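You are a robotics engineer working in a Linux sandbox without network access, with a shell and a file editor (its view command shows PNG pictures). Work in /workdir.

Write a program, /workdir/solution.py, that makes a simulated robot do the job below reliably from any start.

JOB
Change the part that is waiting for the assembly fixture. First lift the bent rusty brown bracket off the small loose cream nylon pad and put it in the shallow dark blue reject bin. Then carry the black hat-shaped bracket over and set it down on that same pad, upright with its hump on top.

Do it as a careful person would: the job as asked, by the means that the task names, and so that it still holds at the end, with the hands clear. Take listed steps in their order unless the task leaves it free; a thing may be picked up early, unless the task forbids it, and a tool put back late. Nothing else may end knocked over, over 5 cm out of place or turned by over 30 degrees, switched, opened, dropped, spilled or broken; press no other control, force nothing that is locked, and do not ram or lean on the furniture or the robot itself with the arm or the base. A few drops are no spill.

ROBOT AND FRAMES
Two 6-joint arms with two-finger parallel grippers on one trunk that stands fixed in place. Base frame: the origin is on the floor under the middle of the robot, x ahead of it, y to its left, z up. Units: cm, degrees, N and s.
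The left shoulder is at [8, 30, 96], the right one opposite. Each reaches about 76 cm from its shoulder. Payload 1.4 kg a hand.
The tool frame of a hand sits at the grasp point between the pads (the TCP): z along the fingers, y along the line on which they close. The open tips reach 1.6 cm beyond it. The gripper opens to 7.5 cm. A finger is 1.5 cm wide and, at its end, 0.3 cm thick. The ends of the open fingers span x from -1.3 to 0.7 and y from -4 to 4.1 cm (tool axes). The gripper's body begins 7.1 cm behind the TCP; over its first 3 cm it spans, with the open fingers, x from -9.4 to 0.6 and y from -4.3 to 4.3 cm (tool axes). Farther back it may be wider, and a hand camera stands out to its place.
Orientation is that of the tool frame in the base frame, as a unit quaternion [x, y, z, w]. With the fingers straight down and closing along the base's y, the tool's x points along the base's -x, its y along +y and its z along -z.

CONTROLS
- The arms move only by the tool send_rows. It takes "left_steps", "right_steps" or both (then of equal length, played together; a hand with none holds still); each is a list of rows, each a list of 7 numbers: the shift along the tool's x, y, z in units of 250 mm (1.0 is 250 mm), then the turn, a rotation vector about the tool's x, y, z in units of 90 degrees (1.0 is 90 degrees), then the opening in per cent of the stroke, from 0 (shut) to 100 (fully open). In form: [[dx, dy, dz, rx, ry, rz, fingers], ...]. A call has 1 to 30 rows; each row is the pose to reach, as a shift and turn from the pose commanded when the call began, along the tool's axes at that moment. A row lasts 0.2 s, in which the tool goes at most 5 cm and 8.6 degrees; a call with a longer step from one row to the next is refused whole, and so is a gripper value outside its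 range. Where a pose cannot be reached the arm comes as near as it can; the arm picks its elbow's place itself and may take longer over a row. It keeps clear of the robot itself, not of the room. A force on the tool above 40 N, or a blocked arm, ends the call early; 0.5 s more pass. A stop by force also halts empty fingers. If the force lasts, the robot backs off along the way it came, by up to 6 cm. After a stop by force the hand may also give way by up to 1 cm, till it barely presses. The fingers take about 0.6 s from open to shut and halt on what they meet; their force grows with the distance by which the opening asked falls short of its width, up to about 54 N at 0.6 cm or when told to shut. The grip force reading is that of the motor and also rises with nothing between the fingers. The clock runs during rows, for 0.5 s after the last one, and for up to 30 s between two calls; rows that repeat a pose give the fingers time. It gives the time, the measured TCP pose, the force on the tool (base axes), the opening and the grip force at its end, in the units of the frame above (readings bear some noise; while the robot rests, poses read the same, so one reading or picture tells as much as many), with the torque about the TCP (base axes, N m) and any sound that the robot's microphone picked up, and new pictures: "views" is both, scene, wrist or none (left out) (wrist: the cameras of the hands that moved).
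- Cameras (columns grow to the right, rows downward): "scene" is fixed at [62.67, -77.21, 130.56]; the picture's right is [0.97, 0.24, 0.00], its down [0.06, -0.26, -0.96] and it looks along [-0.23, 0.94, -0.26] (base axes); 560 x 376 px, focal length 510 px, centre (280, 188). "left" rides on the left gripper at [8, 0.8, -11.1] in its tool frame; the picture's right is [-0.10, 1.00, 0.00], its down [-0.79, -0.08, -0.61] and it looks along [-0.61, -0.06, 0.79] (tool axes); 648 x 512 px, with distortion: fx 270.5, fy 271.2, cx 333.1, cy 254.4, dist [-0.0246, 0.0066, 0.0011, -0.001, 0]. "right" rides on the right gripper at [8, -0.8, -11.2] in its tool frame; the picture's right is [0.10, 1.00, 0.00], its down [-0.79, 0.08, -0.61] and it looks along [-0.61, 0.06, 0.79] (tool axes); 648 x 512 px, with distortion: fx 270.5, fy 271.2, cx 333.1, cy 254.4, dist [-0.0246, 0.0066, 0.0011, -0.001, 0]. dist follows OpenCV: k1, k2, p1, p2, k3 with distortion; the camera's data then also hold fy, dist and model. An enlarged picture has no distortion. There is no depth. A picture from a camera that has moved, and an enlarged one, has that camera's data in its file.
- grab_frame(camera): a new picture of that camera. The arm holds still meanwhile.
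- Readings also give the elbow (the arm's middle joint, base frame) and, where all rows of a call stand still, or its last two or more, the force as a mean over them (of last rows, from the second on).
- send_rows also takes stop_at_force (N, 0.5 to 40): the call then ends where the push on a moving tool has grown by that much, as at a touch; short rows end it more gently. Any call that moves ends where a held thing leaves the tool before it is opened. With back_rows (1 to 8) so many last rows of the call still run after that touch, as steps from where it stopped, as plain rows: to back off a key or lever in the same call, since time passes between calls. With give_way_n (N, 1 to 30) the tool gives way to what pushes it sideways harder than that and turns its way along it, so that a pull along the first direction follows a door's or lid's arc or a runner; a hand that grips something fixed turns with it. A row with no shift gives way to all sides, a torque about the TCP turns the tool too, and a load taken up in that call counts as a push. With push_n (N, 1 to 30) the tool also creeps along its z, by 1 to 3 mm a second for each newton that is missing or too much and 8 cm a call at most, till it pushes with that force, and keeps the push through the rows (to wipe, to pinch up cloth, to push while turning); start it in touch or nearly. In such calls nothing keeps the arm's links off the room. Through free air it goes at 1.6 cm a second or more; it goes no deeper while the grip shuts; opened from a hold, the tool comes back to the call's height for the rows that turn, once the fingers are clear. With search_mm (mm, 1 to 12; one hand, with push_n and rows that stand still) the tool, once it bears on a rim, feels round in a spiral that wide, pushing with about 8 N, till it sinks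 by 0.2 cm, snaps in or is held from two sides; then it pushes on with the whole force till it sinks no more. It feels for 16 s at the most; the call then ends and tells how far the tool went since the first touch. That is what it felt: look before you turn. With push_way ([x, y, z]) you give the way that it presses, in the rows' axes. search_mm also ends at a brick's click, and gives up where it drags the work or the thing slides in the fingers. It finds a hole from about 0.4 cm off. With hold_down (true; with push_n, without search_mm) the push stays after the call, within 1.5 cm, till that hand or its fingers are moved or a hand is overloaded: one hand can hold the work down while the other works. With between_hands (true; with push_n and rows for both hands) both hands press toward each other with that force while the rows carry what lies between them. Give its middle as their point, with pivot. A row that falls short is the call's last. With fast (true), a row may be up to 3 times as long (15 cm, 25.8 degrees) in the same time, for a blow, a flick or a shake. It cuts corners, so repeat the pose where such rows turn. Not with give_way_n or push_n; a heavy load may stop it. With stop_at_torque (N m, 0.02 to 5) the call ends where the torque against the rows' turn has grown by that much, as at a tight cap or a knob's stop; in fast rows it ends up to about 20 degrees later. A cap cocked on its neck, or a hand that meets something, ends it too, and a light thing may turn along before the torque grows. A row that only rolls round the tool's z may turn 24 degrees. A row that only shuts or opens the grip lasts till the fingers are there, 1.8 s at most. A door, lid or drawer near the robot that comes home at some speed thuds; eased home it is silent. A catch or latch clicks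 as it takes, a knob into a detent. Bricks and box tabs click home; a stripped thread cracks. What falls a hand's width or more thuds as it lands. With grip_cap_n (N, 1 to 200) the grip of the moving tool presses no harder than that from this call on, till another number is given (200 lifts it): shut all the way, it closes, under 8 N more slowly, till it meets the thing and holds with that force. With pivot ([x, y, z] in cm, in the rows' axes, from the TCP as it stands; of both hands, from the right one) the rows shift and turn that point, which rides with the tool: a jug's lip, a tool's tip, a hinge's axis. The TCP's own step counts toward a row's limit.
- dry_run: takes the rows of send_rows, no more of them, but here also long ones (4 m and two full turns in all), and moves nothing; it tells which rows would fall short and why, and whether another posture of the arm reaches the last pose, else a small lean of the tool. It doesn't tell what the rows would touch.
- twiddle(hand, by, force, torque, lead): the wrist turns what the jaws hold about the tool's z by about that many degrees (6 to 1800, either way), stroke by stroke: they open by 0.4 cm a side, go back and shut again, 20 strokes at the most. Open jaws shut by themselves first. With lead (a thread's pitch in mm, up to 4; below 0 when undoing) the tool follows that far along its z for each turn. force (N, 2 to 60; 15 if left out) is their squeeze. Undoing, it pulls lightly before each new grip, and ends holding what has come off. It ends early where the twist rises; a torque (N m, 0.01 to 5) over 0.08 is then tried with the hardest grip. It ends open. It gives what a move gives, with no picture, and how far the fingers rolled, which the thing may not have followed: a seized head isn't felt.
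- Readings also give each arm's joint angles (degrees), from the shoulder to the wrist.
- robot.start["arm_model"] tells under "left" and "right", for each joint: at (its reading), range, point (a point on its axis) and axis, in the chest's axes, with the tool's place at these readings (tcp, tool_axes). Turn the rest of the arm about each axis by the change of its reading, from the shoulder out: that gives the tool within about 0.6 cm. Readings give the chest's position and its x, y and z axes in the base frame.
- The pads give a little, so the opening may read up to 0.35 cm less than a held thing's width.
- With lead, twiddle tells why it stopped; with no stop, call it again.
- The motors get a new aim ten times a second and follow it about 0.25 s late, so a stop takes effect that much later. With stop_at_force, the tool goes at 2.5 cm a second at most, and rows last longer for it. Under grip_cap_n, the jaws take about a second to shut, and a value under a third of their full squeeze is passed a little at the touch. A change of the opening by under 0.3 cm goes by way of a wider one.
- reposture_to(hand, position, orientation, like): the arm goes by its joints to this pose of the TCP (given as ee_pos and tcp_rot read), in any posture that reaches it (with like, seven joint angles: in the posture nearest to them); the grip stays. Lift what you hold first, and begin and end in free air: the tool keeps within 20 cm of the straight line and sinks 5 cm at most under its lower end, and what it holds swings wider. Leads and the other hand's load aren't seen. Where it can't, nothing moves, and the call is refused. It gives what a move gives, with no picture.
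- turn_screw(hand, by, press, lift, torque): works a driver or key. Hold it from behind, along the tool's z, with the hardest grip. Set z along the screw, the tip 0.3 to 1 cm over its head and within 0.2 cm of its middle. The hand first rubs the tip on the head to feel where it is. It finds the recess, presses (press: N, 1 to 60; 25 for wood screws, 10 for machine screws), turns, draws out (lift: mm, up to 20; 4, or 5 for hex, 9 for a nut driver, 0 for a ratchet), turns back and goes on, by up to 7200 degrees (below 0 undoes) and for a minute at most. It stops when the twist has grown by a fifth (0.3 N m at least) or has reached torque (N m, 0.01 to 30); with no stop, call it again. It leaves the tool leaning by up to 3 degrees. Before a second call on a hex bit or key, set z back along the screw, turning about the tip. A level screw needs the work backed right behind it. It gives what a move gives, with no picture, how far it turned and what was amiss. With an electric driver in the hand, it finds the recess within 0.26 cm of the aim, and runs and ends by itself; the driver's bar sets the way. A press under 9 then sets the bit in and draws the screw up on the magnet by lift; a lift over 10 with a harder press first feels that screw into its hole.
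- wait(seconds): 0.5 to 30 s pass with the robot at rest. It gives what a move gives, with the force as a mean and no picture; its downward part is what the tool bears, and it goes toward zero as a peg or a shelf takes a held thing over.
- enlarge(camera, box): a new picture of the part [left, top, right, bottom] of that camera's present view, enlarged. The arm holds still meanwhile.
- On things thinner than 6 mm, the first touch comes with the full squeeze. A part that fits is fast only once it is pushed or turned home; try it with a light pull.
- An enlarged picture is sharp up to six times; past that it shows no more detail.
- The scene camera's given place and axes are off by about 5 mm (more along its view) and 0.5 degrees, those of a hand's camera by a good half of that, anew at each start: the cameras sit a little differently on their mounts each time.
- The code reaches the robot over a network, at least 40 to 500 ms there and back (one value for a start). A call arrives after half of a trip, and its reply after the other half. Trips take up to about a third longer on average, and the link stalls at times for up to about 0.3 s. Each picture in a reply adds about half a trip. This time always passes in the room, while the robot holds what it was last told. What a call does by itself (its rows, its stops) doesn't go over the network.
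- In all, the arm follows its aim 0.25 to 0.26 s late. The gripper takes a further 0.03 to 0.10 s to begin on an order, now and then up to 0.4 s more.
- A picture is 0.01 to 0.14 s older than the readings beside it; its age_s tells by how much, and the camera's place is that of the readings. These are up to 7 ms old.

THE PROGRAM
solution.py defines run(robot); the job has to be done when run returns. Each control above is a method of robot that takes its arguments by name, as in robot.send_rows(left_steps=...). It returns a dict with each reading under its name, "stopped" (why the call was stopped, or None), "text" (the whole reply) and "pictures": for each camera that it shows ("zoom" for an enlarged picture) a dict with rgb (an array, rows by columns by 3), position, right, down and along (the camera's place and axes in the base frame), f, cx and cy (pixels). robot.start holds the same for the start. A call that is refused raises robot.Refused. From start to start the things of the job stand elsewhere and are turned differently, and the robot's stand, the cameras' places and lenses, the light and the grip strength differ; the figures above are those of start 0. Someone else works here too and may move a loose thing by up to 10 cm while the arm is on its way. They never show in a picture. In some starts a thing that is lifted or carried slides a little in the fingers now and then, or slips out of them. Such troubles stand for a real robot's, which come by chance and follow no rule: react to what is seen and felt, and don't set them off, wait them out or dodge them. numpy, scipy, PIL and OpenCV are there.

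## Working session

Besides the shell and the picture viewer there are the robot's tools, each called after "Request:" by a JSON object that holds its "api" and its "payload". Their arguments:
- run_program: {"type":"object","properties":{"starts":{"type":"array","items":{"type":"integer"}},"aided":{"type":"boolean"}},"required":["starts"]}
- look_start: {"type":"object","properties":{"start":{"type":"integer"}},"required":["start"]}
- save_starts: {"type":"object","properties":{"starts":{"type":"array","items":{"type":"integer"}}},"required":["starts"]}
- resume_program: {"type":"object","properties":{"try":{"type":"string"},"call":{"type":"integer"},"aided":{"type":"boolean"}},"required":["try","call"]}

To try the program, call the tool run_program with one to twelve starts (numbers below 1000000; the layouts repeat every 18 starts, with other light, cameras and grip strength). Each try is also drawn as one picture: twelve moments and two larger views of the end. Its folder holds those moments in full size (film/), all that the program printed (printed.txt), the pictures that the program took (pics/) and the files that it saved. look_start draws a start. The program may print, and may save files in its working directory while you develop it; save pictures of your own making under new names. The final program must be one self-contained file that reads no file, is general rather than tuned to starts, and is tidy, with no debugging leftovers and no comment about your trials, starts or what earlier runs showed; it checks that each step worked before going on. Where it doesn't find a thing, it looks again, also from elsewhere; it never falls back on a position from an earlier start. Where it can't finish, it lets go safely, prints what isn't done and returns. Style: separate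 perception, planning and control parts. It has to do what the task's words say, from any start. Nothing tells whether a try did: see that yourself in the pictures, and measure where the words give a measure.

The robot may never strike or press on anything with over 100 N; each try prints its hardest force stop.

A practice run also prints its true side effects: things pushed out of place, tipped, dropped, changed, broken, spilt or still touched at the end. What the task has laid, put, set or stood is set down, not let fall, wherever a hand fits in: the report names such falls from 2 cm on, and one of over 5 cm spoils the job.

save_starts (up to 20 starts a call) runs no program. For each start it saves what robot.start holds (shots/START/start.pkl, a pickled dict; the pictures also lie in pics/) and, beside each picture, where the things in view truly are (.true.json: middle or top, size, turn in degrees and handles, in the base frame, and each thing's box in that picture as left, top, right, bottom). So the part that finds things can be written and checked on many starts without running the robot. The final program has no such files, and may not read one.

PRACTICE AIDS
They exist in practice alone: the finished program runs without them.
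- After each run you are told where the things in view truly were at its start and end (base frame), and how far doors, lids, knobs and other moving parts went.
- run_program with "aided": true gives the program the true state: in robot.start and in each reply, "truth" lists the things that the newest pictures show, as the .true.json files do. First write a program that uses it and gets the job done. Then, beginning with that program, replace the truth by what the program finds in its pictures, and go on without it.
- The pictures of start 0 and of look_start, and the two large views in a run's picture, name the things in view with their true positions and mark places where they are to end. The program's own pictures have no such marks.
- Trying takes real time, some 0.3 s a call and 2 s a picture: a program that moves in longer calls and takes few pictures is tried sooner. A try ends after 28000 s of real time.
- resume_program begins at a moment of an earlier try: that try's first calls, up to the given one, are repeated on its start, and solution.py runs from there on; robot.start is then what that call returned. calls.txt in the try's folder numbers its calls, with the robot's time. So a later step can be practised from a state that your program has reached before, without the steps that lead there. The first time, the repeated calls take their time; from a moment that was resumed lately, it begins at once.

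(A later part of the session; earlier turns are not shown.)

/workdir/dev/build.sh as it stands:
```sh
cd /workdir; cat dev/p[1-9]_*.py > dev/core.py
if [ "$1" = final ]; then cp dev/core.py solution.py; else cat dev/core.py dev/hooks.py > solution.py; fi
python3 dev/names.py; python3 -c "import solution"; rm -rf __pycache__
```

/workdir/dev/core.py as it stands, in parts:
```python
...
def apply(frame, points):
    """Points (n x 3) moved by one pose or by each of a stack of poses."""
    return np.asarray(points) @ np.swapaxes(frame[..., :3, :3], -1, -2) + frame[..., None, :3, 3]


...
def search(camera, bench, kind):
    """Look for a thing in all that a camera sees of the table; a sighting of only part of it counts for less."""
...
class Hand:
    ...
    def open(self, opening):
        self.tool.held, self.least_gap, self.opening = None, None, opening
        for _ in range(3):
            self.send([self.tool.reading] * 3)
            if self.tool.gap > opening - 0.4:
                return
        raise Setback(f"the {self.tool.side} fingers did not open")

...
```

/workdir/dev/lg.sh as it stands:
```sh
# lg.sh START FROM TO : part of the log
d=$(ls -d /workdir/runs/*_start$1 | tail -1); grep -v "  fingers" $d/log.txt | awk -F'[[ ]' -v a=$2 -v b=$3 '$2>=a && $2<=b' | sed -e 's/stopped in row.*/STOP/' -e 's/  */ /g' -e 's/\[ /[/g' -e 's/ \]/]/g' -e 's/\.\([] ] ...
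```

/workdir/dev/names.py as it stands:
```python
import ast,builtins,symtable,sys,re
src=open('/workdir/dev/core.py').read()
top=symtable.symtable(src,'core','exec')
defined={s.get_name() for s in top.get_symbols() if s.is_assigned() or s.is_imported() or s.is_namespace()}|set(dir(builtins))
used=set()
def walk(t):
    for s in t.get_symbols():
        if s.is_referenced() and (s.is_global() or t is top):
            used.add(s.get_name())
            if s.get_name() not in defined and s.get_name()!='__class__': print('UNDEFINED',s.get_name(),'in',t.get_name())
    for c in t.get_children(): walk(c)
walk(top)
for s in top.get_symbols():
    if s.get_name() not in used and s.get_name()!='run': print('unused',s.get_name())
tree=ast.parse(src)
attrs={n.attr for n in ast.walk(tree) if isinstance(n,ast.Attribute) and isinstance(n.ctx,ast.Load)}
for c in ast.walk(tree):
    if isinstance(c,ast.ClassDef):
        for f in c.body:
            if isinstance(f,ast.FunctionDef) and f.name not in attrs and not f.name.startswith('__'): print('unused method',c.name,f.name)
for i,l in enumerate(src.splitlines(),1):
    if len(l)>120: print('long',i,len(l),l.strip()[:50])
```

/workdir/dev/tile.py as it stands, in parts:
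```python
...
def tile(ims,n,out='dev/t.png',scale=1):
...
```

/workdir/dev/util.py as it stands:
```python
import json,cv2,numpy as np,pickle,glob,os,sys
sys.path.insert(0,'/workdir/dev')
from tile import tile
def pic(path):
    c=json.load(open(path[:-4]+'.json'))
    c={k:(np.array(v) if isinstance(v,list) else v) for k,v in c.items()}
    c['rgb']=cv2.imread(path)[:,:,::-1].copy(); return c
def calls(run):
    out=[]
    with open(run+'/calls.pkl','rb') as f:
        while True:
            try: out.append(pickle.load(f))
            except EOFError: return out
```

```bash
cd /workdir; cat > dev/key.sh <<'EOF'
sh /workdir/dev/lg.sh $1 $2 $3 | grep -A1 -E "SETB|GRASP|GOAL|ident.*s0\.[6-9]|TOUCH|SLIDE" | awk '/SETB|GRASP|GOAL|ident.*s0\.[6-9]|TOUCH|SLIDE/{print; p=($0~/SETB/); next} p&&/ mv /{print; p=0}' | sed -e 's/ F \[.*\]//' | cut -c1-105 | uniq -f2
EOF
for a in "217 20 62" "227 15 185" "236 30 90"; do echo == $a; sh dev/key.sh $a; done
```

```text
== 217 20 62
[26 45s] GOAL reject bin [49.8 46.1 92.9] h90 r-0 l29 [49.8 46.6 91.5] y1 t0 c1.5 sp3.9 rm3.2
[27 47s] GOAL reject bin [50.5 49 92.9] h72 r-0 l29 [50.7 49.5 91.5] y-17 t0 c1.5 sp5.0 rm3.3
[28 50s] SETBACK the rusty has slipped
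[28 50s] mv l 8 [49.3 13 106.4] h1 r-12 l26 err [-0.2 0 1.4] 3 gap 0.0 STOP
[36 58s] identify rusty [49 11.7 91] y91 t179 s0.90 v1.00 
[36 58s] GRASP rusty left [48.6 14.9 92.2] h1 r0 l20 op4.2 c1.0 sp7.0 rm3.4
[39 68s] GRASP rusty left [48.6 14.9 92.2] h1 r0 l20 op4.2 c1.0 sp7.3 rm3.4
[48 81s] SLIDE [0 0 0] [0 0 0] s0.11 gap 2.27 tip [3.3 -0.3 0.18]
[48 81s] GOAL reject bin [45.2 41.9 93.4] h1 r0 l9 [45.2 38.6 91.8] y91 t168 c2.2 sp4.7 rm2.8
[51 88s] SLIDE [0 0 0] [0 0 0] s0.14 gap 2.27 tip [3.3 -0.3 0.18]
[51 88s] GOAL reject bin [45.2 41.9 93.4] h1 r0 l9 [45.2 38.6 91.8] y91 t168 c1.4 sp5.1 rm2.8
[55 98s] SLIDE [0 0 0] [0 0 0] s0.07 gap 2.27 tip [3.3 -0.3 0.18]
[60 105s] TOUCH True above 0.76 leeway 2.5 load [45.1 38.5 92.6] y91 t168
== 227 15 185
[20 39s] SETBACK the rusty has slipped
[20 39s] mv l 7 [57.3 1.2 96.6] h-2 r-12 l41 err [-0.2 0.2 -1.4] 1 gap 0.0 STOP
[29 55s] identify rusty [57.8 -0.1 91.9] y-89 t9 s0.60 v1.00 
[32 65s] identify rusty [57.8 0.2 91.2] y-91 t11 s0.83 v1.00 
[35 74s] identify rusty [58.6 0.7 93.7] y-92 t11 s0.82 v1.00 
[36 85s] GRASP rusty left [57.8 1 94.7] h-2 r-10 l43 op6.2 c0.4 sp2.3 rm4.5
[39 94s] GRASP rusty left [57.8 1 94.6] h-2 r-10 l47 op6.2 c0.4 sp2.8 rm4.2
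[51 113s] GOAL reject bin [47.3 37.9 93.3] h75 r-0 l31 [47.4 38.1 91.9] y-15 t12 c1.7 sp4.8 rm3.2
[52 116s] SETBACK the rusty has slipped
[52 116s] mv l 6 [49.4 1.1 97.1] h-2 r-10 l45 err [3.1 -0.1 0] 1 gap 0.0 STOP
[60 128s] identify rusty [55.3 0.5 94] y-90 t13 s0.90 v1.00 
[60 128s] GRASP rusty left [54.6 0.6 94.7] h-0 r-8 l38 op6.2 c0.4 sp2.2 rm2.7
[63 138s] GRASP rusty left [54.5 0.6 94.7] h-0 r-8 l42 op6.2 c0.4 sp3.1 rm2.7
[70 152s] SETBACK the rusty has slipped
[70 152s] mv l 7 [54.8 0.7 98.1] h0 r-7 l40 err [-0.1 0.1 -0.9] 0 gap 0.0 STOP
[79 166s] identify rusty [55.6 -0.3 93.9] y-86 t15 s0.95 v1.00 
[79 166s] GRASP rusty left [54.8 -0.2 94.7] h4 r-6 l42 op6.2 c0.4 sp2.7 rm3.9
[82 178s] GRASP rusty left [54.8 -0.2 94.7] h4 r-6 l42 op6.2 c0.4 sp1.9 rm3.9
[91 194s] SETBACK the rusty has slipped
[91 194s] mv l 7 [54.8 -0.2 98] h4 r-7 l41 err [-0 0.1 -1] 0 gap 0.0 STOP
[100 210s] identify rusty [55.9 -1.2 93.4] y-80 t17 s0.76 v1.00 
[100 210s] GRASP rusty left [55 -1.3 94.5] h10 r-3 l45 op6.2 c0.4 sp2.0 rm4.8
[103 222s] GRASP rusty left [55 -1.3 94.5] h10 r-3 l45 op6.2 c0.4 sp1.8 rm4.8
[113 240s] SETBACK the rusty has slipped
[113 240s] mv l 7 [54.8 -1.5 97.9] h10 r-4 l48 err [-0.1 0.1 -0.8] 0 gap 0.0 STOP
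[122 256s] identify rusty [55.5 -3 93.5] y-70 t13 s0.67 v0.99 
[125 266s] identify rusty [55.2 -2.9 91.5] y-72 t16 s0.96 v1.00 
[128 276s] identify rusty [56.1 -1.7 93.2] y-73 t21 s0.85 v1.00 
[128 276s] GRASP rusty right [55.3 -1.9 93.1] h17 r-1 l41 op6.2 c0.4 sp5.2 rm2.5
[131 290s] GRASP rusty right [55.3 -1.9 93.1] h17 r-1 l41 op6.2 c0.4 sp5.0 rm2.5
[140 304s] GOAL None [46.8 -1.6 93.1] h76 r1 l29 [46.9 -1.1 91.6] y-15 t12 c3.6 sp4.9 rm5.4
[142 309s] GOAL None [46.8 -1.6 93.1] h76 r1 l29 [46.9 -1.1 91.6] y-15 t12 c2.3 sp4.8 rm5.4
[153 327s] TOUCH True above -0.11 leeway 2.5 load [47.1 -0.8 91.5] y-16 t13
[158 341s] GRASP rusty left [47.1 -0.7 92.1] h-15 r0 l24 op6.4 c0.0 sp2.7 rm3.7
[169 362s] GOAL reject bin [48 28 92.3] h75 r1 l24 [48.1 28.4 91.5] y75 t0 c1.4 sp3.8 rm3.0
[173 372s] GOAL reject bin [48 28 92.3] h74 r0 l24 [48.1 28.4 91.5] y75 t0 c0.3 sp3.1 rm3.1
[184 394s] TOUCH True above -0.08 leeway 2.5 load [48.3 28.3 91.4] y75 t1
== 236 30 90
[35 52s] GOAL reject bin [51.8 6.9 94.4] h81 r-18 l29 [52.3 7.3 93.2] y-7 t22 c4.8 sp2.7 rm1.7
[39 62s] SLIDE [0.7 -0 0.72] [3 -1 1] s0.95 gap 4.41 tip [0.04 -0.03 0.59]
[39 62s] GOAL reject bin [51.6 7.3 95.4] h83 r-17 l28 [52.3 7.3 93.2] y-7 t22 c4.1 sp0.9 rm2.0
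[44 74s] SETBACK the rusty has slipped
[44 74s] mv r 15 [51.6 7.3 97.4] h82 r-18 l30 err [0.2 0.2 2.2] 3 gap 0.0 STOP
[55 96s] identify rusty [54.9 1.2 93.8] y2 t88 s0.92 v1.00 
[55 96s] GRASP rusty left [54.9 1.7 94.8] h-88 r0 l52 op6.4 c1.0 sp1.3 rm0.5
[63 115s] GRASP rusty left [54.9 1.7 94.8] h-88 r0 l52 op6.4 c1.0 sp3.4 rm0.5
[80 136s] SETBACK the fingers did not get round the rusty
[81 140s] mv l 15 [55.1 1.4 104] h-89 r5 l55 err [-0.2 0.5 -3.8] 7 gap 6.4 
[88 151s] identify rusty [54.5 1.1 92.2] y8 t88 s0.92 v1.00 
```

```bash
cd /workdir; cat dev/holds.py; python3 dev/holds.py 18 | cut -c1-200 | tail -40
```

```text
import glob,re,sys,collections
st=collections.defaultdict(lambda:[0,0,0])
for d in sorted(glob.glob('runs/*/log.txt')):
    if int(d.split('/')[1][:3])<int(sys.argv[1]): continue
    cur=None; out=[]; prev=7.5
    for l in open(d):
        m=re.search(r' mv . (\d+) .*gap ([\d.]+)',l)
        if m:
            g=float(m[2])
            if cur is None and m[1]=='5' and prev-g>0.5 and g>3.5 and abs(g-6.4)>0.04 and 'err [ 0' in l+'err [ 0':
                cur='width' if g<4.4 else 'wall' if g<5.5 else 'span'; st[cur][0]+=1; out.append(cur); g0=g
            elif cur and g<1: st[cur][2]+=1; out[-1]+='!'; cur=None
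            elif cur and g>prev+0.5: cur=None
            prev=g
        m=re.search(r'SLIDE \[(.*?)\]',l)
        if m and cur:
            v=sum(float(x)**2 for x in m[1].split())**.5
            if v>.25: st[cur][1]+=1; out[-1]+=f'~{v:.1f}'
    if any(c in ''.join(out) for c in '~!'): print(d.split('/')[1],' '.join(out))
print(dict(st))
018_start199 wall width! width~1.2~0.5
018_start203 span width~0.8
018_start206 span~0.4 wall width~0.5
018_start221 span width~0.7
018_start224 span width~0.6~0.6~0.6
018_start225 wall width width~0.7
018_start229 wall wall width~0.5
019_start216 wall~0.5 wall
019_start217 wall! width~0.3
019_start222 wall! wall! wall! span! wall! width width
019_start223 span wall~0.3 width! width
019_start227 wall! wall! wall! wall! wall! wall width width
019_start232 wall~0.4 width
019_start236 wall~1.0! width~0.4
{'wall': [31, 4, 11], 'width': [25, 12, 2], 'span': [7, 1, 1]}
```

```bash
cd /workdir; python3 dev/holds.py 10 | cut -c1-200 | head -24
```

```text
015_start11 wall! wall~0.4 width~0.3 wall
015_start4 wall! wall! wall! span~0.4 wall width width
016_start198 wall! wall~0.5 wall
016_start199 wall! width!
016_start201 wall wall wall~0.3
016_start203 span width~0.8
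016_start204 wall~0.4 width
016_start206 span! wall! wall! wall! wall! wall! wall! wall width~0.5 width! width~0.5
016_start215 wall wall! wall width! width~0.3
017_start199 wall~0.7 width! wall width~0.4 wall width~0.4 wall! width! wall~0.7 wall~0.4 wall! wall! wall wall
017_start206 width width width! width width width! width
017_start215 wall! wall!
017_start4 wall! width~0.5 wall~0.6 width wall! width wall width! wall width wall! width width
018_start199 wall width! width~1.2~0.5
018_start203 span width~0.8
018_start206 span~0.4 wall width~0.5
018_start221 span width~0.7
018_start224 span width~0.6~0.6~0.6
018_start225 wall width width~0.7
018_start229 wall wall width~0.5
019_start216 wall~0.5 wall
019_start217 wall! width~0.3
019_start222 wall! wall! wall! span! wall! width width
019_start223 span wall~0.3 width! width
```

```bash
cd /workdir; cat > solution.py <<'EOF'
import numpy as np
from scipy.spatial.transform import Rotation
def run(robot):
    r=robot.start
    for k in range(9):
        robot.enlarge(camera='left',box=[183,120,483,357])
        up=Rotation.from_quat(r['left_tcp_rot']).inv().apply([0,0,.6])/25
        r=robot.send_rows(left_steps=[[*(up*s),0,0,0,0] for s in (.5,1)])
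        print(r['t'],r['left_ee_pos'][2],r['left_finger_gap'],r['left_grasp_force'],r['left_wrist_force'],r['stopped'],[t['centre'] for t in r.get('truth',[]) if 'rusty' in t['name']])
EOF
```

```text
(no output)
```

Request:
{"api": "resume_program", "payload": {"try": "019_start222", "call": 38}}

```text
start 222: the program ran to its end; ended at 74 s after 18 calls; force stops 0; side effects: bad bracket is still touched; picture: runs/020_start222/film.png
truly, at the start (base frame, cm): bent rusty bracket middle [53.0, -6.1, 91.9], turned -90.0 degrees; blue reject bin middle [43.3, 26.5, 95.0], turned -13.0 degrees; black hat bracket middle [41.7, -25.2, 91.1], turned -55.0 degrees; spare nylon rest pad middle [53.0, -6.3, 90.7], turned -90.0 degrees; reset button middle [63.3, -64.0, 98.3], slid to -0.0 (shut 0.0, open 0.4)
truly, at the end (base frame, cm): bent rusty bracket middle [52.9, -6.1, 96.2], turned -90.0 degrees; blue reject bin middle [43.3, 26.5, 95.0], turned -13.0 degrees; black hat bracket middle [41.7, -25.2, 91.1], turned -55.0 degrees; spare nylon rest pad middle [53.1, -6.4, 90.7], turned -90.0 degrees
truly, parts that move: reset button slides from 0 (shut) to 4 (open) mm: -0 at the start, -0 to -0 on the way, -0 at the end
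63.4 94.54 4.29 51.4 [5.0, -5.0, 2.7] None []
64.8 94.87 4.25 48.9 [-6.8, 6.1, -2.9] None []
66.2 95.48 4.25 48.5 [-9.0, 6.8, -4.0] None []
67.5 95.87 4.25 48.7 [-3.2, 2.2, -2.9] None []
68.8 96.65 4.25 48.3 [-8.5, 6.3, -5.0] None []
70.2 97.31 4.25 48.7 [-9.5, 9.1, -4.5] None []
71.5 97.89 4.25 48.4 [-6.1, 6.7, -3.2] None []
72.9 98.54 4.25 49.0 [-3.8, 3.1, -1.5] None []
74.2 98.95 4.25 47.8 [-2.2, 1.9, -1.2] None []
```

```bash
cd /workdir; sh dev/build.sh; ls runs/020_start222/pics | head -5; grep -E "^\[(3[4-9]) " runs/019_start222/log.txt | sed -e 's/  */ /g' | cut -c1-230; cat dev/tile.py | head; python3 - <<'EOF'
import sys,glob; sys.path.insert(0,'dev')
from util import *
f=sorted(glob.glob('runs/020_start222/pics/*zoom*.png'))
tile([cv2.imread(x) for x in (f[0],f[1],f[2],f[-1])],2,scale=.9)
EOF
```

```text
049_zoom.json
049_zoom.png
052_zoom.json
052_zoom.png
054_zoom.json
[34 57s] mv l 8 [52.4 -5. 93.1] h-4 r-8 l37 err [-0.2 -0. 0.3] 0 gap 6.2 F [ 6. -4. 2.] 
[35 58s] mv l 2 [52.3 -5. 93.1] h-4 r-8 l37 err [-0.1 -0.1 0.1] 0 gap 6.2 F [ 4. -3. 2.] 
[36 59s] mv l 2 [52.3 -5. 93.1] h-4 r-8 l37 err [-0.1 0. -0. ] 0 gap 6.2 F [ 4. -4. 3.] 
[37 59s] track rusty bracket [53. -5.4 91.7] y-94 t8 s0.93 v0.88 d[ 0. -0.2 0. ] [-0. -0. -0.]
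[37 59s] align l same drift [-0.2 0.9 -0.4] twist [-1. -1. 2.]
[38 61s] mv l 5 [52.4 -4.9 93.1] h-4 r-8 l37 err [-0.1 0. 0. ] 0 gap 4.84 F [ 1. -2. 1.] 
[39 63s] SETBACK the rusty bracket has slipped
[39 63s] mv l 7 [52.3 -4.8 96.5] h-4 r-9 l38 err [ 0. 0.1 -1.3] 0 gap 0.0 F [ 3. -3. 1.] stopped in row 6 (left hand): the held thing left the tool; the commanded pose is now the measured one
import sys,cv2,numpy as np
def tile(ims,n,out='dev/t.png',scale=1):
    ims=[cv2.imread(i) if isinstance(i,str) else i for i in ims]
    if scale!=1: ims=[cv2.resize(i,None,fx=scale,fy=scale,interpolation=cv2.INTER_AREA) for i in ims]
    rows=[]
    for k in range(0,len(ims),n):
        r=ims[k:k+n]; h=max(i.shape[0] for i in r)
        rows.append(np.hstack([np.pad(i,((0,h-i.shape[0]),(0,0),(0,0))) for i in r]))
    w=max(r.shape[1] for r in rows)
    cv2.imwrite(out,np.vstack([np.pad(r,((0,0),(0,w-r.shape[1]),(0,0))) for r in rows]))
```

View /workdir/dev/t.png

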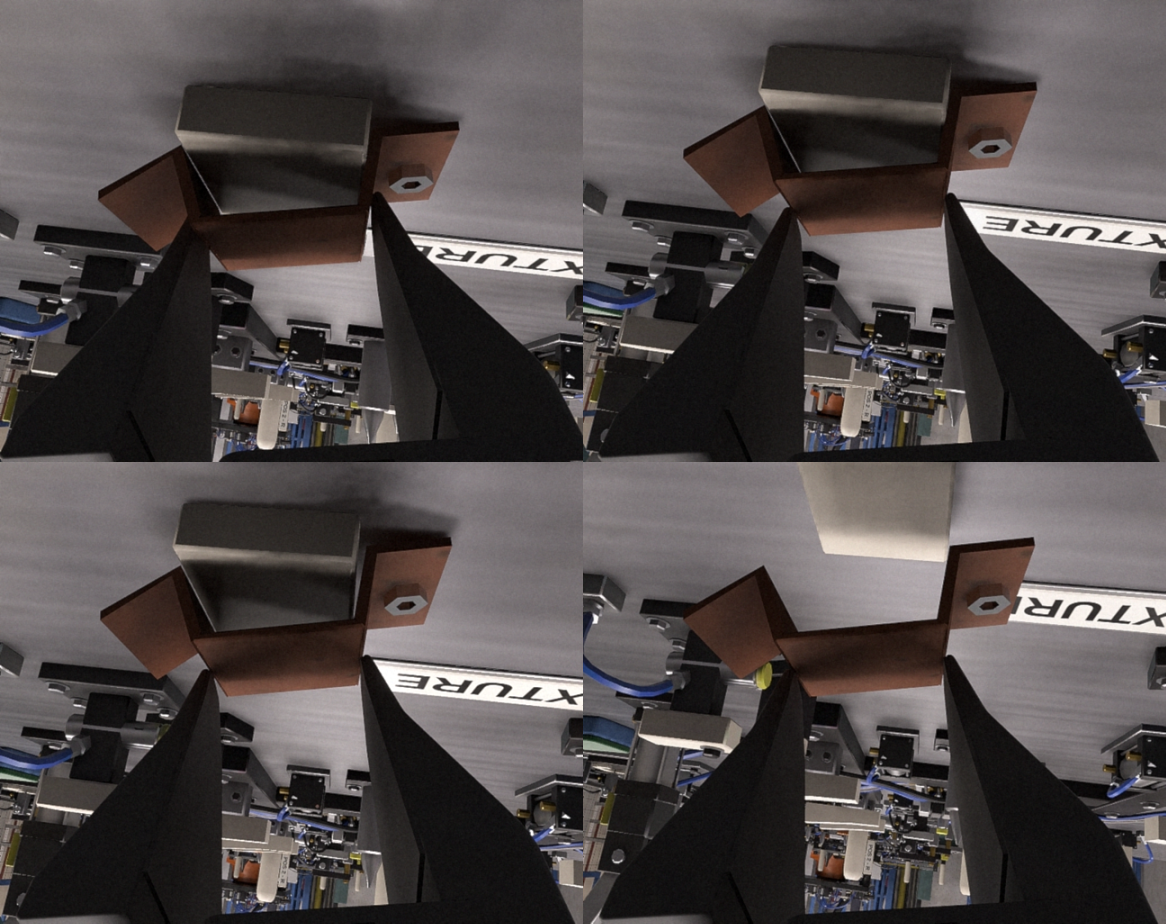

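```bash
cd /workdir; cat > dev/holds2.py <<'EOF'
import glob,re,sys,collections,numpy as np
st=collections.defaultdict(lambda:np.zeros(5))
for d in sorted(glob.glob('runs/*/log.txt')):
    if int(d.split('/')[1][:3])<int(sys.argv[1]): continue
    cur=None; H=[]; prev=7.5; slid=False
    for l in open(d):
        m=re.search(r' (\d+)s\] +mv . (\d+) \[(.*?)\].*gap ([\d.]+)',l)
        if m:
            g=float(m[4]); t=int(m[1]); p=np.array(m[3].split(),float)
            if cur is None and m[2]=='5' and prev-g>0.5 and g>3.5 and abs(g-6.4)>0.04 and abs(g-6.2)>.06 and abs(g-6)>.06:
                cur=dict(k='width' if g<4.4 else 'wall' if g<5.5 else 'span',t0=t,t=t,p=p,s=0,n=0,lost=False); H.append(cur)
            elif cur:
                cur['s']+=np.linalg.norm(p-cur['p']); cur['p']=p; cur['t']=t; cur['n']+=1
                if g<3.6: cur['lost']=True; cur=None
                elif g>prev+0.5: cur=None
            prev=g
        m=re.search(r'SLIDE \[(.*?)\] \[(.*?)\]',l)
        if m and cur and np.linalg.norm(np.array(m[1].split(),float))>.25 and np.linalg.norm(np.array(m[2].split(),float))<3: slid=True
    if slid or any(h['lost'] for h in H):
        print(d.split('/')[1][1:].replace('_start',':'),' '.join(f"{h['k'][:2]}{'!%d/%.0f'%(h['n'],h['s']) if h['lost'] else ''}" for h in H))
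        for h in H: st[h['k']]+=(1,h['lost'] and h['n']==1,h['lost'] and h['n']>1,h['t']-h['t0'],h['s'])
for k,v in st.items(): print(k,'holds, lost at lift, lost later, s, cm',v.round())
EOF
python3 dev/holds2.py 10
```

```text
15:11 wa!2/13 wa wi wa
15:4 wa!1/5 wa!1/5 wa!1/5 sp wa wi wi
16:198 wa!1/5 wa wa
16:199 wa!2/19 wi!2/19
16:204 wa wi
16:206 sp!1/5 wa!3/36 wa!1/5 wa!2/13 wa!4/16 wa!1/5 wa!6/25 wa wi wi!1/5 wi
16:215 wa wa!1/5 wa wi!1/5 wi
17:199 wa wi!1/5 wa wi wa wi wa!1/5 wi!3/19 wa wa wa!3/16 wa!1/5 wa wa
17:206 wi wi wi!1/5 wi wi wi!1/5 wi
17:215 wa!1/5 wa!2/9
17:4 wa!2/8 wi wa wi wa!1/5 wi wa wi!2/8 wa wi wa!2/8 wi wi
18:199 wa wi!1/3 wi
18:206 sp!9/51 wa wi
18:225 wa wi wi
19:216 wa wa
19:217 wa!3/22 wi
19:222 wa!1/3 wa!1/4 wa!1/4 sp!1/3 wa!4/61 wi wi
19:223 sp wa wi!2/11 wi
19:227 wa!1/3 wa!2/12 wa!1/4 wa!1/3 wa!1/3 wa wi wi
19:232 wa wi
19:236 wa!8/54 wi
wall holds, lost at lift, lost later, s, cm [  59.   18.   14.  876. 1440.]
width holds, lost at lift, lost later, s, cm [  42.    6.    4.  906. 1302.]
span holds, lost at lift, lost later, s, cm [  5.   2.   1.  80. 131.]
```

```bash
cd /workdir && wc -l dev/p*.py && cat dev/p5_plan.py
```

```text
  228 dev/p1_geometry.py
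  151 dev/p2_fit.py
  165 dev/p3_search.py
  222 dev/p4_state.py
  371 dev/p5_plan.py
  180 dev/p6_control.py
  312 dev/p7_job.py
 1629 total


# ======================================================================================
# Planning
# ======================================================================================

DOWN = pose(np.diag([-1, 1, -1]), 0)
OPENING = 6.4
HOVER, CARRY = 5.5, 3.4
LEAST_SPARE, GOOD_SPARE = 0.8, 2.5
LEAST_ROOM, GOOD_ROOM = 0.0, 3.0
STOPOVER_COST, BLIND_COST, SNAG_COST = 2.0, 3.0, 2.0
CLEAREST_SIGHT = unit(np.array([-0.25, 0.0, 1.0]))

# A grasp is the tool's pose in the bracket's frame, with the fingers' gap on the bracket and their opening before.
# A target is a set of poses for a bracket, each with its cost, in the frame of the thing that is its base
# (None: in the base frame).
Grasp = namedtuple("Grasp", "frame cost gap opening parts", defaults=(BRACKET_WIDTH, OPENING, (RUSTY, HAT)))
Target = namedtuple("Target", "base poses costs")


def attitude(heading, lean):
    """The tool's orientation with the fingers leaning from straight down toward a heading."""
    return turn("z", heading) @ turn("y", -lean) @ DOWN


def backed_off(tool, height):
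    """The tool pose raised within the plane of its fingers."""
    closing = tool[:3, 1]
    return shift(*height * unit((0, 0, 1) - closing * closing[2])) @ tool


def grasp_error(tool, wanted):
    """How far a tool pose is from the wanted one: along the finger pads, across them and above it."""
    miss, closing = (tool - wanted)[:3, 3], wanted[:3, 1]
    return abs(miss @ unit(np.cross(closing, UP))), abs(miss @ closing), miss[2]


class Arm:
    """What an arm can reach, and the tool poses at which it has snagged on something."""

    def __init__(self, start, tool):
        model = start["arm_model"][tool.side]
        chest = pose(np.transpose(start["chest axes"]), start["chest position"])
        swivel, shoulder, _, elbow, bend, cross, roll = np.array(model["point"])
        wrist = roll + np.multiply(model["axis"][6], (cross - roll) @ model["axis"][6])
        self.tool, self.snags = tool, []
        self.foot = apply(chest, [(*swivel[:2], shoulder[2])])[0]
        self.shoulder = np.linalg.norm((shoulder - swivel)[:2])
        self.upper, self.fore, self.neck = np.linalg.norm([elbow - shoulder, bend - elbow, wrist - bend], axis=1)
        self.wrist = model["tool_axes"] @ (wrist - model["tcp"])
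        bent = np.degrees(np.arccos(unit(bend - elbow) @ unit(wrist - bend)))
        self.most_bend = bent + model["range"][4][1] - model["at"][4]
        self.most_roll = model["range"][6][1]

    def heading(self, point):
        return np.degrees(np.arctan2(point[1] - self.foot[1], point[0] - self.foot[0]))

    def spare(self, frames):
        """About how far (cm) each tool pose is from the arm's limits; negative beyond them."""
        frames = self.tool.as_read(frames)
        wrist = apply(frames, [self.wrist])[..., 0, :] - self.foot
        out = unit(wrist * (1, 1, 0))
        pitch = np.arctan2((frames[..., :3, 2] * out).sum(-1), frames[..., 2, 2]) % (2 * np.pi)
        ahead = (wrist * out).sum(-1) - self.shoulder - self.neck * np.sin(pitch)
        above = wrist[..., 2] - self.neck * np.cos(pitch)
        span = np.hypot(ahead, above)
        fold = np.arccos(np.clip((span ** 2 + self.fore ** 2 - self.upper ** 2) / (2 * span * self.fore), -1, 1))
        least_fold = pitch - np.arctan2(ahead, above) - np.radians(self.most_bend)
        elbow = self.fore * np.sin(np.clip(least_fold, 0, np.pi / 2))
        most_span = sum(np.sqrt(np.maximum(link ** 2 - elbow ** 2, 0)) for link in (self.upper, self.fore))
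        facing = (frames[..., :3, 0] * out).sum(-1) * np.cos(pitch) - frames[..., 2, 0] * np.sin(pitch)
        roll = np.degrees(np.arccos(np.clip(facing, -1, 1)))
        return np.min([most_span - span, span - 15, np.degrees(fold - least_fold) / 3,
                       (self.most_roll - roll) / 10], axis=0)

    def within_reach(self, frame):
        """The tool pose, leant outward as far as the arm needs to get there."""
        axis = unit(np.cross(frame[:3, 3] - self.foot, (0, 0, 1)))
        leant = np.repeat(frame[None], 160, axis=0)
        leans = Rotation.from_rotvec(np.outer(np.arange(160) / 2, axis), degrees=True)
        leant[:, :3, :3] = leans.as_matrix() @ frame[:3, :3]
        return leant[np.minimum(self.spare(leant), LEAST_SPARE).argmax()]


def outline_points(kind):
    low, high = kind.shape.corners.min(0), kind.shape.corners.max(0)
    return np.array(box(np.linspace(low[0], high[0], 5), (low[1], high[1]), (low[2], high[2])))


def hand_room(bench, tools, part, opening):
    """The room round the hand at each tool pose, not counting the part that it handles.

    Near the fingertips, which the hand camera guides, a gap to the table or the pad counts for more.
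    """
    points = apply(tools, hand_points(opening))
    weight = np.clip(12 / np.linalg.norm(hand_points(opening)[:, ::2], axis=1), 1, 6)
    ground = points[..., 2] - TABLE_Z
    if PAD in bench.poses:
        ground = np.minimum(ground, bench.distance(PAD, points))
    gaps = [(ground + 0.4) * weight - 0.4]
    gaps += [bench.distance(kind, points) for kind in bench.poses if kind not in (part, PAD)]
    if bench.back is not None:
        gaps.append(bench.fixture_distance(points))
    return np.min(gaps, axis=(0, -1))


def part_room(bench, frames, part):
    points = apply(frames, outline_points(part))
    return np.min([bench.distance(kind, points) for kind in bench.poses if kind is not part], axis=(0, -1))


def view_room(bench, tools, points):
    """By how much the line from the hand camera to a point clears the bin's walls."""
    return bench.distance(BIN, np.linspace(points, apply(tools, [CAMERA_PLACE])[..., 0, :], 20)).min(0)


def shortfall(value, least, good):
    """A cost that is nil where a value is good, grows below that and is infinite below the least."""
    return np.where(value < least, np.inf, np.square(np.maximum(good - value, 0) / (good - least)))


def reach_costs(arm, tools):
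    """The cost of each tool pose for how far it leans and for its nearness to the arm's limits and to snags."""
    costs = 1.2 * shortfall(arm.spare(tools), LEAST_SPARE, GOOD_SPARE) + shortfall(tilt(tools), 122, 160)
    for snag in arm.snags:
        costs += SNAG_COST * ((level_distance(tools, snag) < 3.5) & (tools[..., :3, 0] @ snag[:3, 0] > 0.96))
    return costs


def room_costs(bench, tools, part, opening):
    return 10 * shortfall(hand_room(bench, tools, part, opening), LEAST_ROOM, GOOD_ROOM)


def cheapest(arm, bench, tools, costs, part, opening):
    """The least total cost among tool poses with costs of their own, and the index of that pose."""
    costs, best = costs + reach_costs(arm, tools), (np.inf, 0)
    order = np.argsort(costs)
    for first in range(0, len(order), 200):
        batch = order[first:first + 200]
        if costs[batch[0]] >= best[0]:
            break
        totals = costs[batch] + room_costs(bench, tools[batch], part, opening)
        best = min(best, (totals.min(), batch[totals.argmin()]))
    return best


def pinch(heading, lean, depth):
    """A tool pose with the fingertips over the origin, their lowest corners at a depth."""
    frame = attitude(0, lean)
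    middle, *tips = apply(frame, [(0.1, 0, 1.2), (0.6, 0, 1.6), (-0.7, 0, 1.6)])
    return turn("z", heading) @ shift(-middle[0], 0, depth - min(tip[2] for tip in tips)) @ frame


def spanning_pinch(heading, lean, roll):
    """A pinch on the rusty bracket from the tip of its bent flange to the far shoulder of its hump."""
    corners = apply(turn("y", -roll), RUSTY.shape.corners)
    shoulder = apply(turn("y", -roll), [(-2.16, 0, BRACKET_HEIGHT / 2)])[0]
    middle = (shoulder[0] + corners[:, 0].max()) / 2
    return turn("y", roll) @ shift(middle) @ pinch(heading, lean, shoulder[2] - 1.1)


def bracket_grasps():
    """Ways to hold a bracket, whichever way up it lies."""
    grasps, over = [], turn("x", 180)
    for along, across in ((0, 90), (180, -90)):
        # Upright: across its width, by the walls of its hump, or spanning, which lets the hand lean sideways.
        for lean in range(0, 60, 4):
            steep = 0.02 * max(20 - lean, 0)
            grasps.append(Grasp(pinch(along, lean, -0.8), steep))
            grasps.append(Grasp(pinch(across, lean, -0.3), steep + 0.4, 4.8, 6.2))
            grasps.append(Grasp(spanning_pinch(across, lean, 19), steep + 2.0, 6.5, STROKE, (RUSTY,)))
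        for lean in range(12, 56, 8):
            # Propped on something: across its width, less deep.
            grasps.append(Grasp(pinch(along, lean, -0.1), 1.5))
            # Upside down: across its width, or from inside a wall to the tip of its flange.
            grasps += [Grasp(shift(x) @ over @ pinch(along, lean, -0.5), 1.0) for x in (-2.3, 2.3)]
            grasps.append(Grasp(shift(3.3) @ over @ pinch(across, lean, -0.6), 1.0, 2.3, 4.2, (RUSTY,)))
            grasps.append(Grasp(shift(-3.3) @ over @ pinch(across, lean, -0.3), 2.0, 2.2, 4.2))
            # On its edge: by the walls of its hump, or from its top to the sole of a flange.
            for edge in (turn("x", 90), turn("x", -90)):
                grasps.append(Grasp(shift(z=0.4) @ edge @ pinch(across, lean, 0.9), 1.0, 4.9, OPENING))
                grasps.append(Grasp(shift(-2.3) @ edge @ pinch(along, lean, -0.3), 1.0, BRACKET_HEIGHT, 4.2))
    return grasps


def let_down(kind, spots, costs, rests, height):
    """Poses, with costs, of a bracket at spots of a level surface: on a rest, or on an edge from which it tips there.

    The given costs are by rest and spot.
    """
    slopes = {0: product(range(-36, 37, 12), (-19, -10, 0, 10)), 180: product(range(-24, 25, 12), (-12, 0, 12))}
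    poses, totals = [], []
    for rest, cost in zip(rests, np.broadcast_to(costs, (len(rests), len(spots)))):
        able = np.isfinite(cost)
        for across, along in slopes.get(rest, [(0, 0)]):
            poses.append(spots[able] @ resting(kind, turn("x", across) @ turn("y", along) @ turn("x", rest), height))
            totals.append(cost[able] + (across / 30) ** 2 + abs(along) / 15 + (rest != 0))
    return np.concatenate(poses), np.concatenate(totals)


def bin_target():
    """Poses of the rusty bracket on the bin's floor, any way up."""
    empty = Bench()
    empty.poses[BIN] = shift(z=TABLE_Z + BIN_HEIGHT / 2)
    spots = np.array([shift(x, y) @ turn("z", yaw) for x, y, yaw in
                      box(np.linspace(-5, 5, 11), np.linspace(-10.5, 10.5, 8), range(0, 360, 18))])
    poses, costs = let_down(RUSTY, spots, 0.0, RUSTY.rests, TABLE_Z + BIN_FLOOR)
    costs += 5 * shortfall(part_room(empty, poses, RUSTY), 1.5, GOOD_ROOM + 0.5)
    able = np.isfinite(costs)
    return Target(BIN, inverse(empty.poses[BIN]) @ poses[able], costs[able])


def pad_target():
    """Poses of the hat on the pad. Laid across, it would drop over the pad; along a diagonal it bears best."""
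    yaws = np.arange(0, 360, 4)
    skew = np.abs((yaws + 90) % 180 - 90)
    poses = np.array([shift(z=(PAD_HEIGHT + BRACKET_HEIGHT) / 2) @ turn("z", yaw) for yaw in yaws])
    return Target(PAD, poses[skew <= 60], np.square((skew[skew <= 60] - 34) / 22))


GRASPS = bracket_grasps()


def pick_costs(arms, bench, part, frames):
    """The cost of taking a part up at each of its poses, by arm, grasp and pose."""
    table = np.full((len(arms), len(GRASPS), len(frames)), np.inf)
    for (a, arm), (g, grasp) in product(enumerate(arms), enumerate(GRASPS)):
        if part in grasp.parts:
            tools = frames @ grasp.frame
            table[a, g] = grasp.cost + reach_costs(arm, tools)
            able = np.isfinite(table[a, g])
            if able.any():
                blind = view_room(bench, tools[able], frames[able, :3, 3]) < 0.5
                table[a, g, able] += room_costs(bench, tools[able], part, grasp.opening) + BLIND_COST * blind
    return table


def placed(bench, target):
    return target.poses if target.base is None else bench.poses[target.base] @ target.poses


def onward_costs(arms, bench, part, target, picks):
    """The cost of bringing a part to a target, by arm and grasp, for those that can take it up."""
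    table, frames = np.full(picks.shape[:2], np.inf), placed(bench, target)
    for a, g in np.argwhere(np.isfinite(picks).any(-1)):
        table[a, g] = cheapest(arms[a], bench, frames @ GRASPS[g].frame, target.costs, part, GRASPS[g].opening)[0]
    return table


def free_spots(bench, part):
    """Spots on the open table in front of the fixture where a part fits, and their costs; the edge is dearer."""
    xs, ys = bench.back - np.array([17.5, 14, 10]), bench.poses[PAD][1, 3] + np.arange(-24, 25, 2)
    spots = np.array([shift(x, y) @ turn("z", yaw) for x, y, yaw in box(xs, ys, range(0, 360, 15))])
    spots = spots[bench.bin_outline(spots[:, :3, 3]) > 0]
    spots = spots[part_room(bench, spots @ resting(part, np.eye(4)), part) > 2.5]
    return spots, 0.4 * (spots[:, 0, 3] < xs[1])


def table_target(bench, part):
    return Target(None, *let_down(part, *free_spots(bench, part), part.rests, TABLE_Z))


def stopover(arms, bench, part, target, rests):
    """Poses on the table, each with the cost of taking the part up again there and bringing it to a target."""
    spots, costs = free_spots(bench, part)
    frames = np.concatenate([spots @ resting(part, turn("x", rest)) for rest in rests])
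    picks = pick_costs(arms, bench, part, frames)
    onward = (picks + onward_costs(arms, bench, part, target, picks)[..., None]).min((0, 1))
    return Target(None, *let_down(part, spots, STOPOVER_COST + costs + onward.reshape(len(rests), -1), rests, TABLE_Z))


def plan_pick(arms, bench, part, target):
    """Which arm is to take a part, and where it is to bring it first; None if there is no way."""
    picks = pick_costs(arms, bench, part, bench.poses[part][None])

    def option(first):
        totals = (picks[..., 0] + onward_costs(arms, bench, part, first, picks)).min(1)
        return totals.min(), totals.argmin(), first

    best = option(target)
    if best[0] > picks.min() + STOPOVER_COST:
        rests = part.rests if tilt(bench.poses[part]) > 45 else part.rests[:1]
        best = min(best, option(stopover(arms, bench, part, target, rests)), key=lambda choice: choice[0])
    return best[1:] if np.isfinite(best[0]) else None


def moving_costs(arm, tools):
    """A small cost for turning and shifting the hand, which keeps a choice from changing for nothing."""
    turning = np.linalg.norm(tools[..., :3, :3] - arm.tool.frame[:3, :3], axis=(-2, -1))
    return 0.7 * (np.minimum(turning, 1) + np.minimum(level_distance(tools, arm.tool.frame) / 6, 1) ** 2)


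def choose_grasp(arm, bench, part, target):
    """The best grasp for bringing a part to a target; None if there is none."""
    picks = pick_costs([arm], bench, part, bench.poses[part][None])
    costs = picks[0, :, 0] + onward_costs([arm], bench, part, target, picks)[0]
    costs += moving_costs(arm, bench.poses[part] @ np.array([grasp.frame for grasp in GRASPS]))
    return GRASPS[costs.argmin()] if np.isfinite(costs.min()) else None


def release_opening(tool):
    return min(round(tool.gap + 1.5, 1), STROKE)


def choose_goal(arm, bench, target):
    """The target cut down to its best pose for what the arm holds; the cost is infinite if there is none."""
    tool = arm.tool
    tools = placed(bench, target) @ tool.grip
    costs = target.costs + moving_costs(arm, tools)
    cost, index = cheapest(arm, bench, tools, costs, tool.held, release_opening(tool))
    return Target(target.base, target.poses[index] if np.isfinite(cost) else None, cost)


def leg(arm, start, end):
    """Tool poses along a straight line, with heading, roll and lean changing evenly."""
    ends = [np.append(frame[:3, 3], Rotation.from_matrix((frame @ DOWN)[:3, :3]).as_euler("ZXY"))
            for frame in (start, end)]
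    distance, angle = separation(start, end)
    steps = np.linspace(*ends, 2 + int(max(distance, angle / 4)))[1:]
    return [arm.within_reach(pose(Rotation.from_euler("ZXY", step[3:]).as_matrix(), step[:3]) @ DOWN) for step in steps]


def way_room(arm, bench, stations):
    """The least room round the hand and what it holds, on straight legs from station to station."""
    tool = arm.tool
    tools = np.concatenate([leg(arm, a, b) for a, b in zip([stations[0], *stations], stations)])
    room = hand_room(bench, tools, tool.held, round(tool.gap, 1) if tool.held else STROKE).min()
    return min(room, 1.5 * part_room(bench, tools @ inverse(tool.grip), tool.held).min()) if tool.held else room


def route(arm, bench, end):
    """Stations on the way to a pose: up, across and down, no higher than the things between ask for."""
    start, options = arm.tool.frame, []
    for extra, bow in sorted(product((0, 1, *range(2, 17, 2)), (0, 6, 12)), key=sum):
        tops = [raised(frame, max(start[2, 3], end[2, 3]) + extra - frame[2, 3]) for frame in (start, end)]
        stations = [tops[0], *(shift(x=-bow) @ top for top in tops if bow), tops[1]]
        room = way_room(arm, bench, stations)
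        if room >= GOOD_ROOM:
            return [*stations, end]
        options.append((room - (extra + bow) / 50, [*stations, end]))
    room, stations = max(options, key=lambda option: option[0])
    return stations if room > 1 else None


def drawn_out(arm, bench):
    """The tool pose drawn back from the fixture to over the open table, as far as the things there allow."""
    start = arm.tool.frame
    enough = min(way_room(arm, bench, [start]), GOOD_ROOM) - 0.5
    distance = arm.tool.load[0, 3] - (bench.back - bench.DEPTH / 2)
    ends = (shift(x=-step) @ start for step in np.arange(distance, 2, -1))
    return next((end for end in ends if way_room(arm, bench, [start, end, raised(end, BIN_HEIGHT)]) > enough), start)


def home_pose(arm):
    return shift(arm.foot[0] + 18.5, arm.foot[1], TABLE_Z + 15) @ attitude(0, 12)


def viewpoint(arm, bench, point):
    """A tool pose high over the table from which the hand camera sees a point clear of the fingers, and its cost."""
    toward = shift(point[0], point[1], TABLE_Z + 15) @ turn("z", arm.heading(point))
    tools = np.array([arm.within_reach(toward @ shift(x, y) @ attitude(heading, 12))
                      for x, y, heading in box(range(-28, 5, 4), (-7, 0, 7), (-30, 0, 30))])
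    sight = apply(inverse(tools), [point])[:, 0] - CAMERA_PLACE
    costs = 40 * (1 - unit(sight) @ CLEAREST_SIGHT) + np.linalg.norm(sight, axis=1) / 20
    costs += shortfall(arm.spare(tools), 0.5, LEAST_SPARE) + shortfall(tilt(tools), 115, 160)
    costs += shortfall(hand_room(bench, tools, None, STROKE), GOOD_ROOM - 1, GOOD_ROOM + 1)
    costs += level_distance(tools, arm.tool.frame) / 60
    if BIN in bench.poses:
        costs += np.maximum(GOOD_ROOM - view_room(bench, tools, point), 0)
    return tools[costs.argmin()], costs.min()
```

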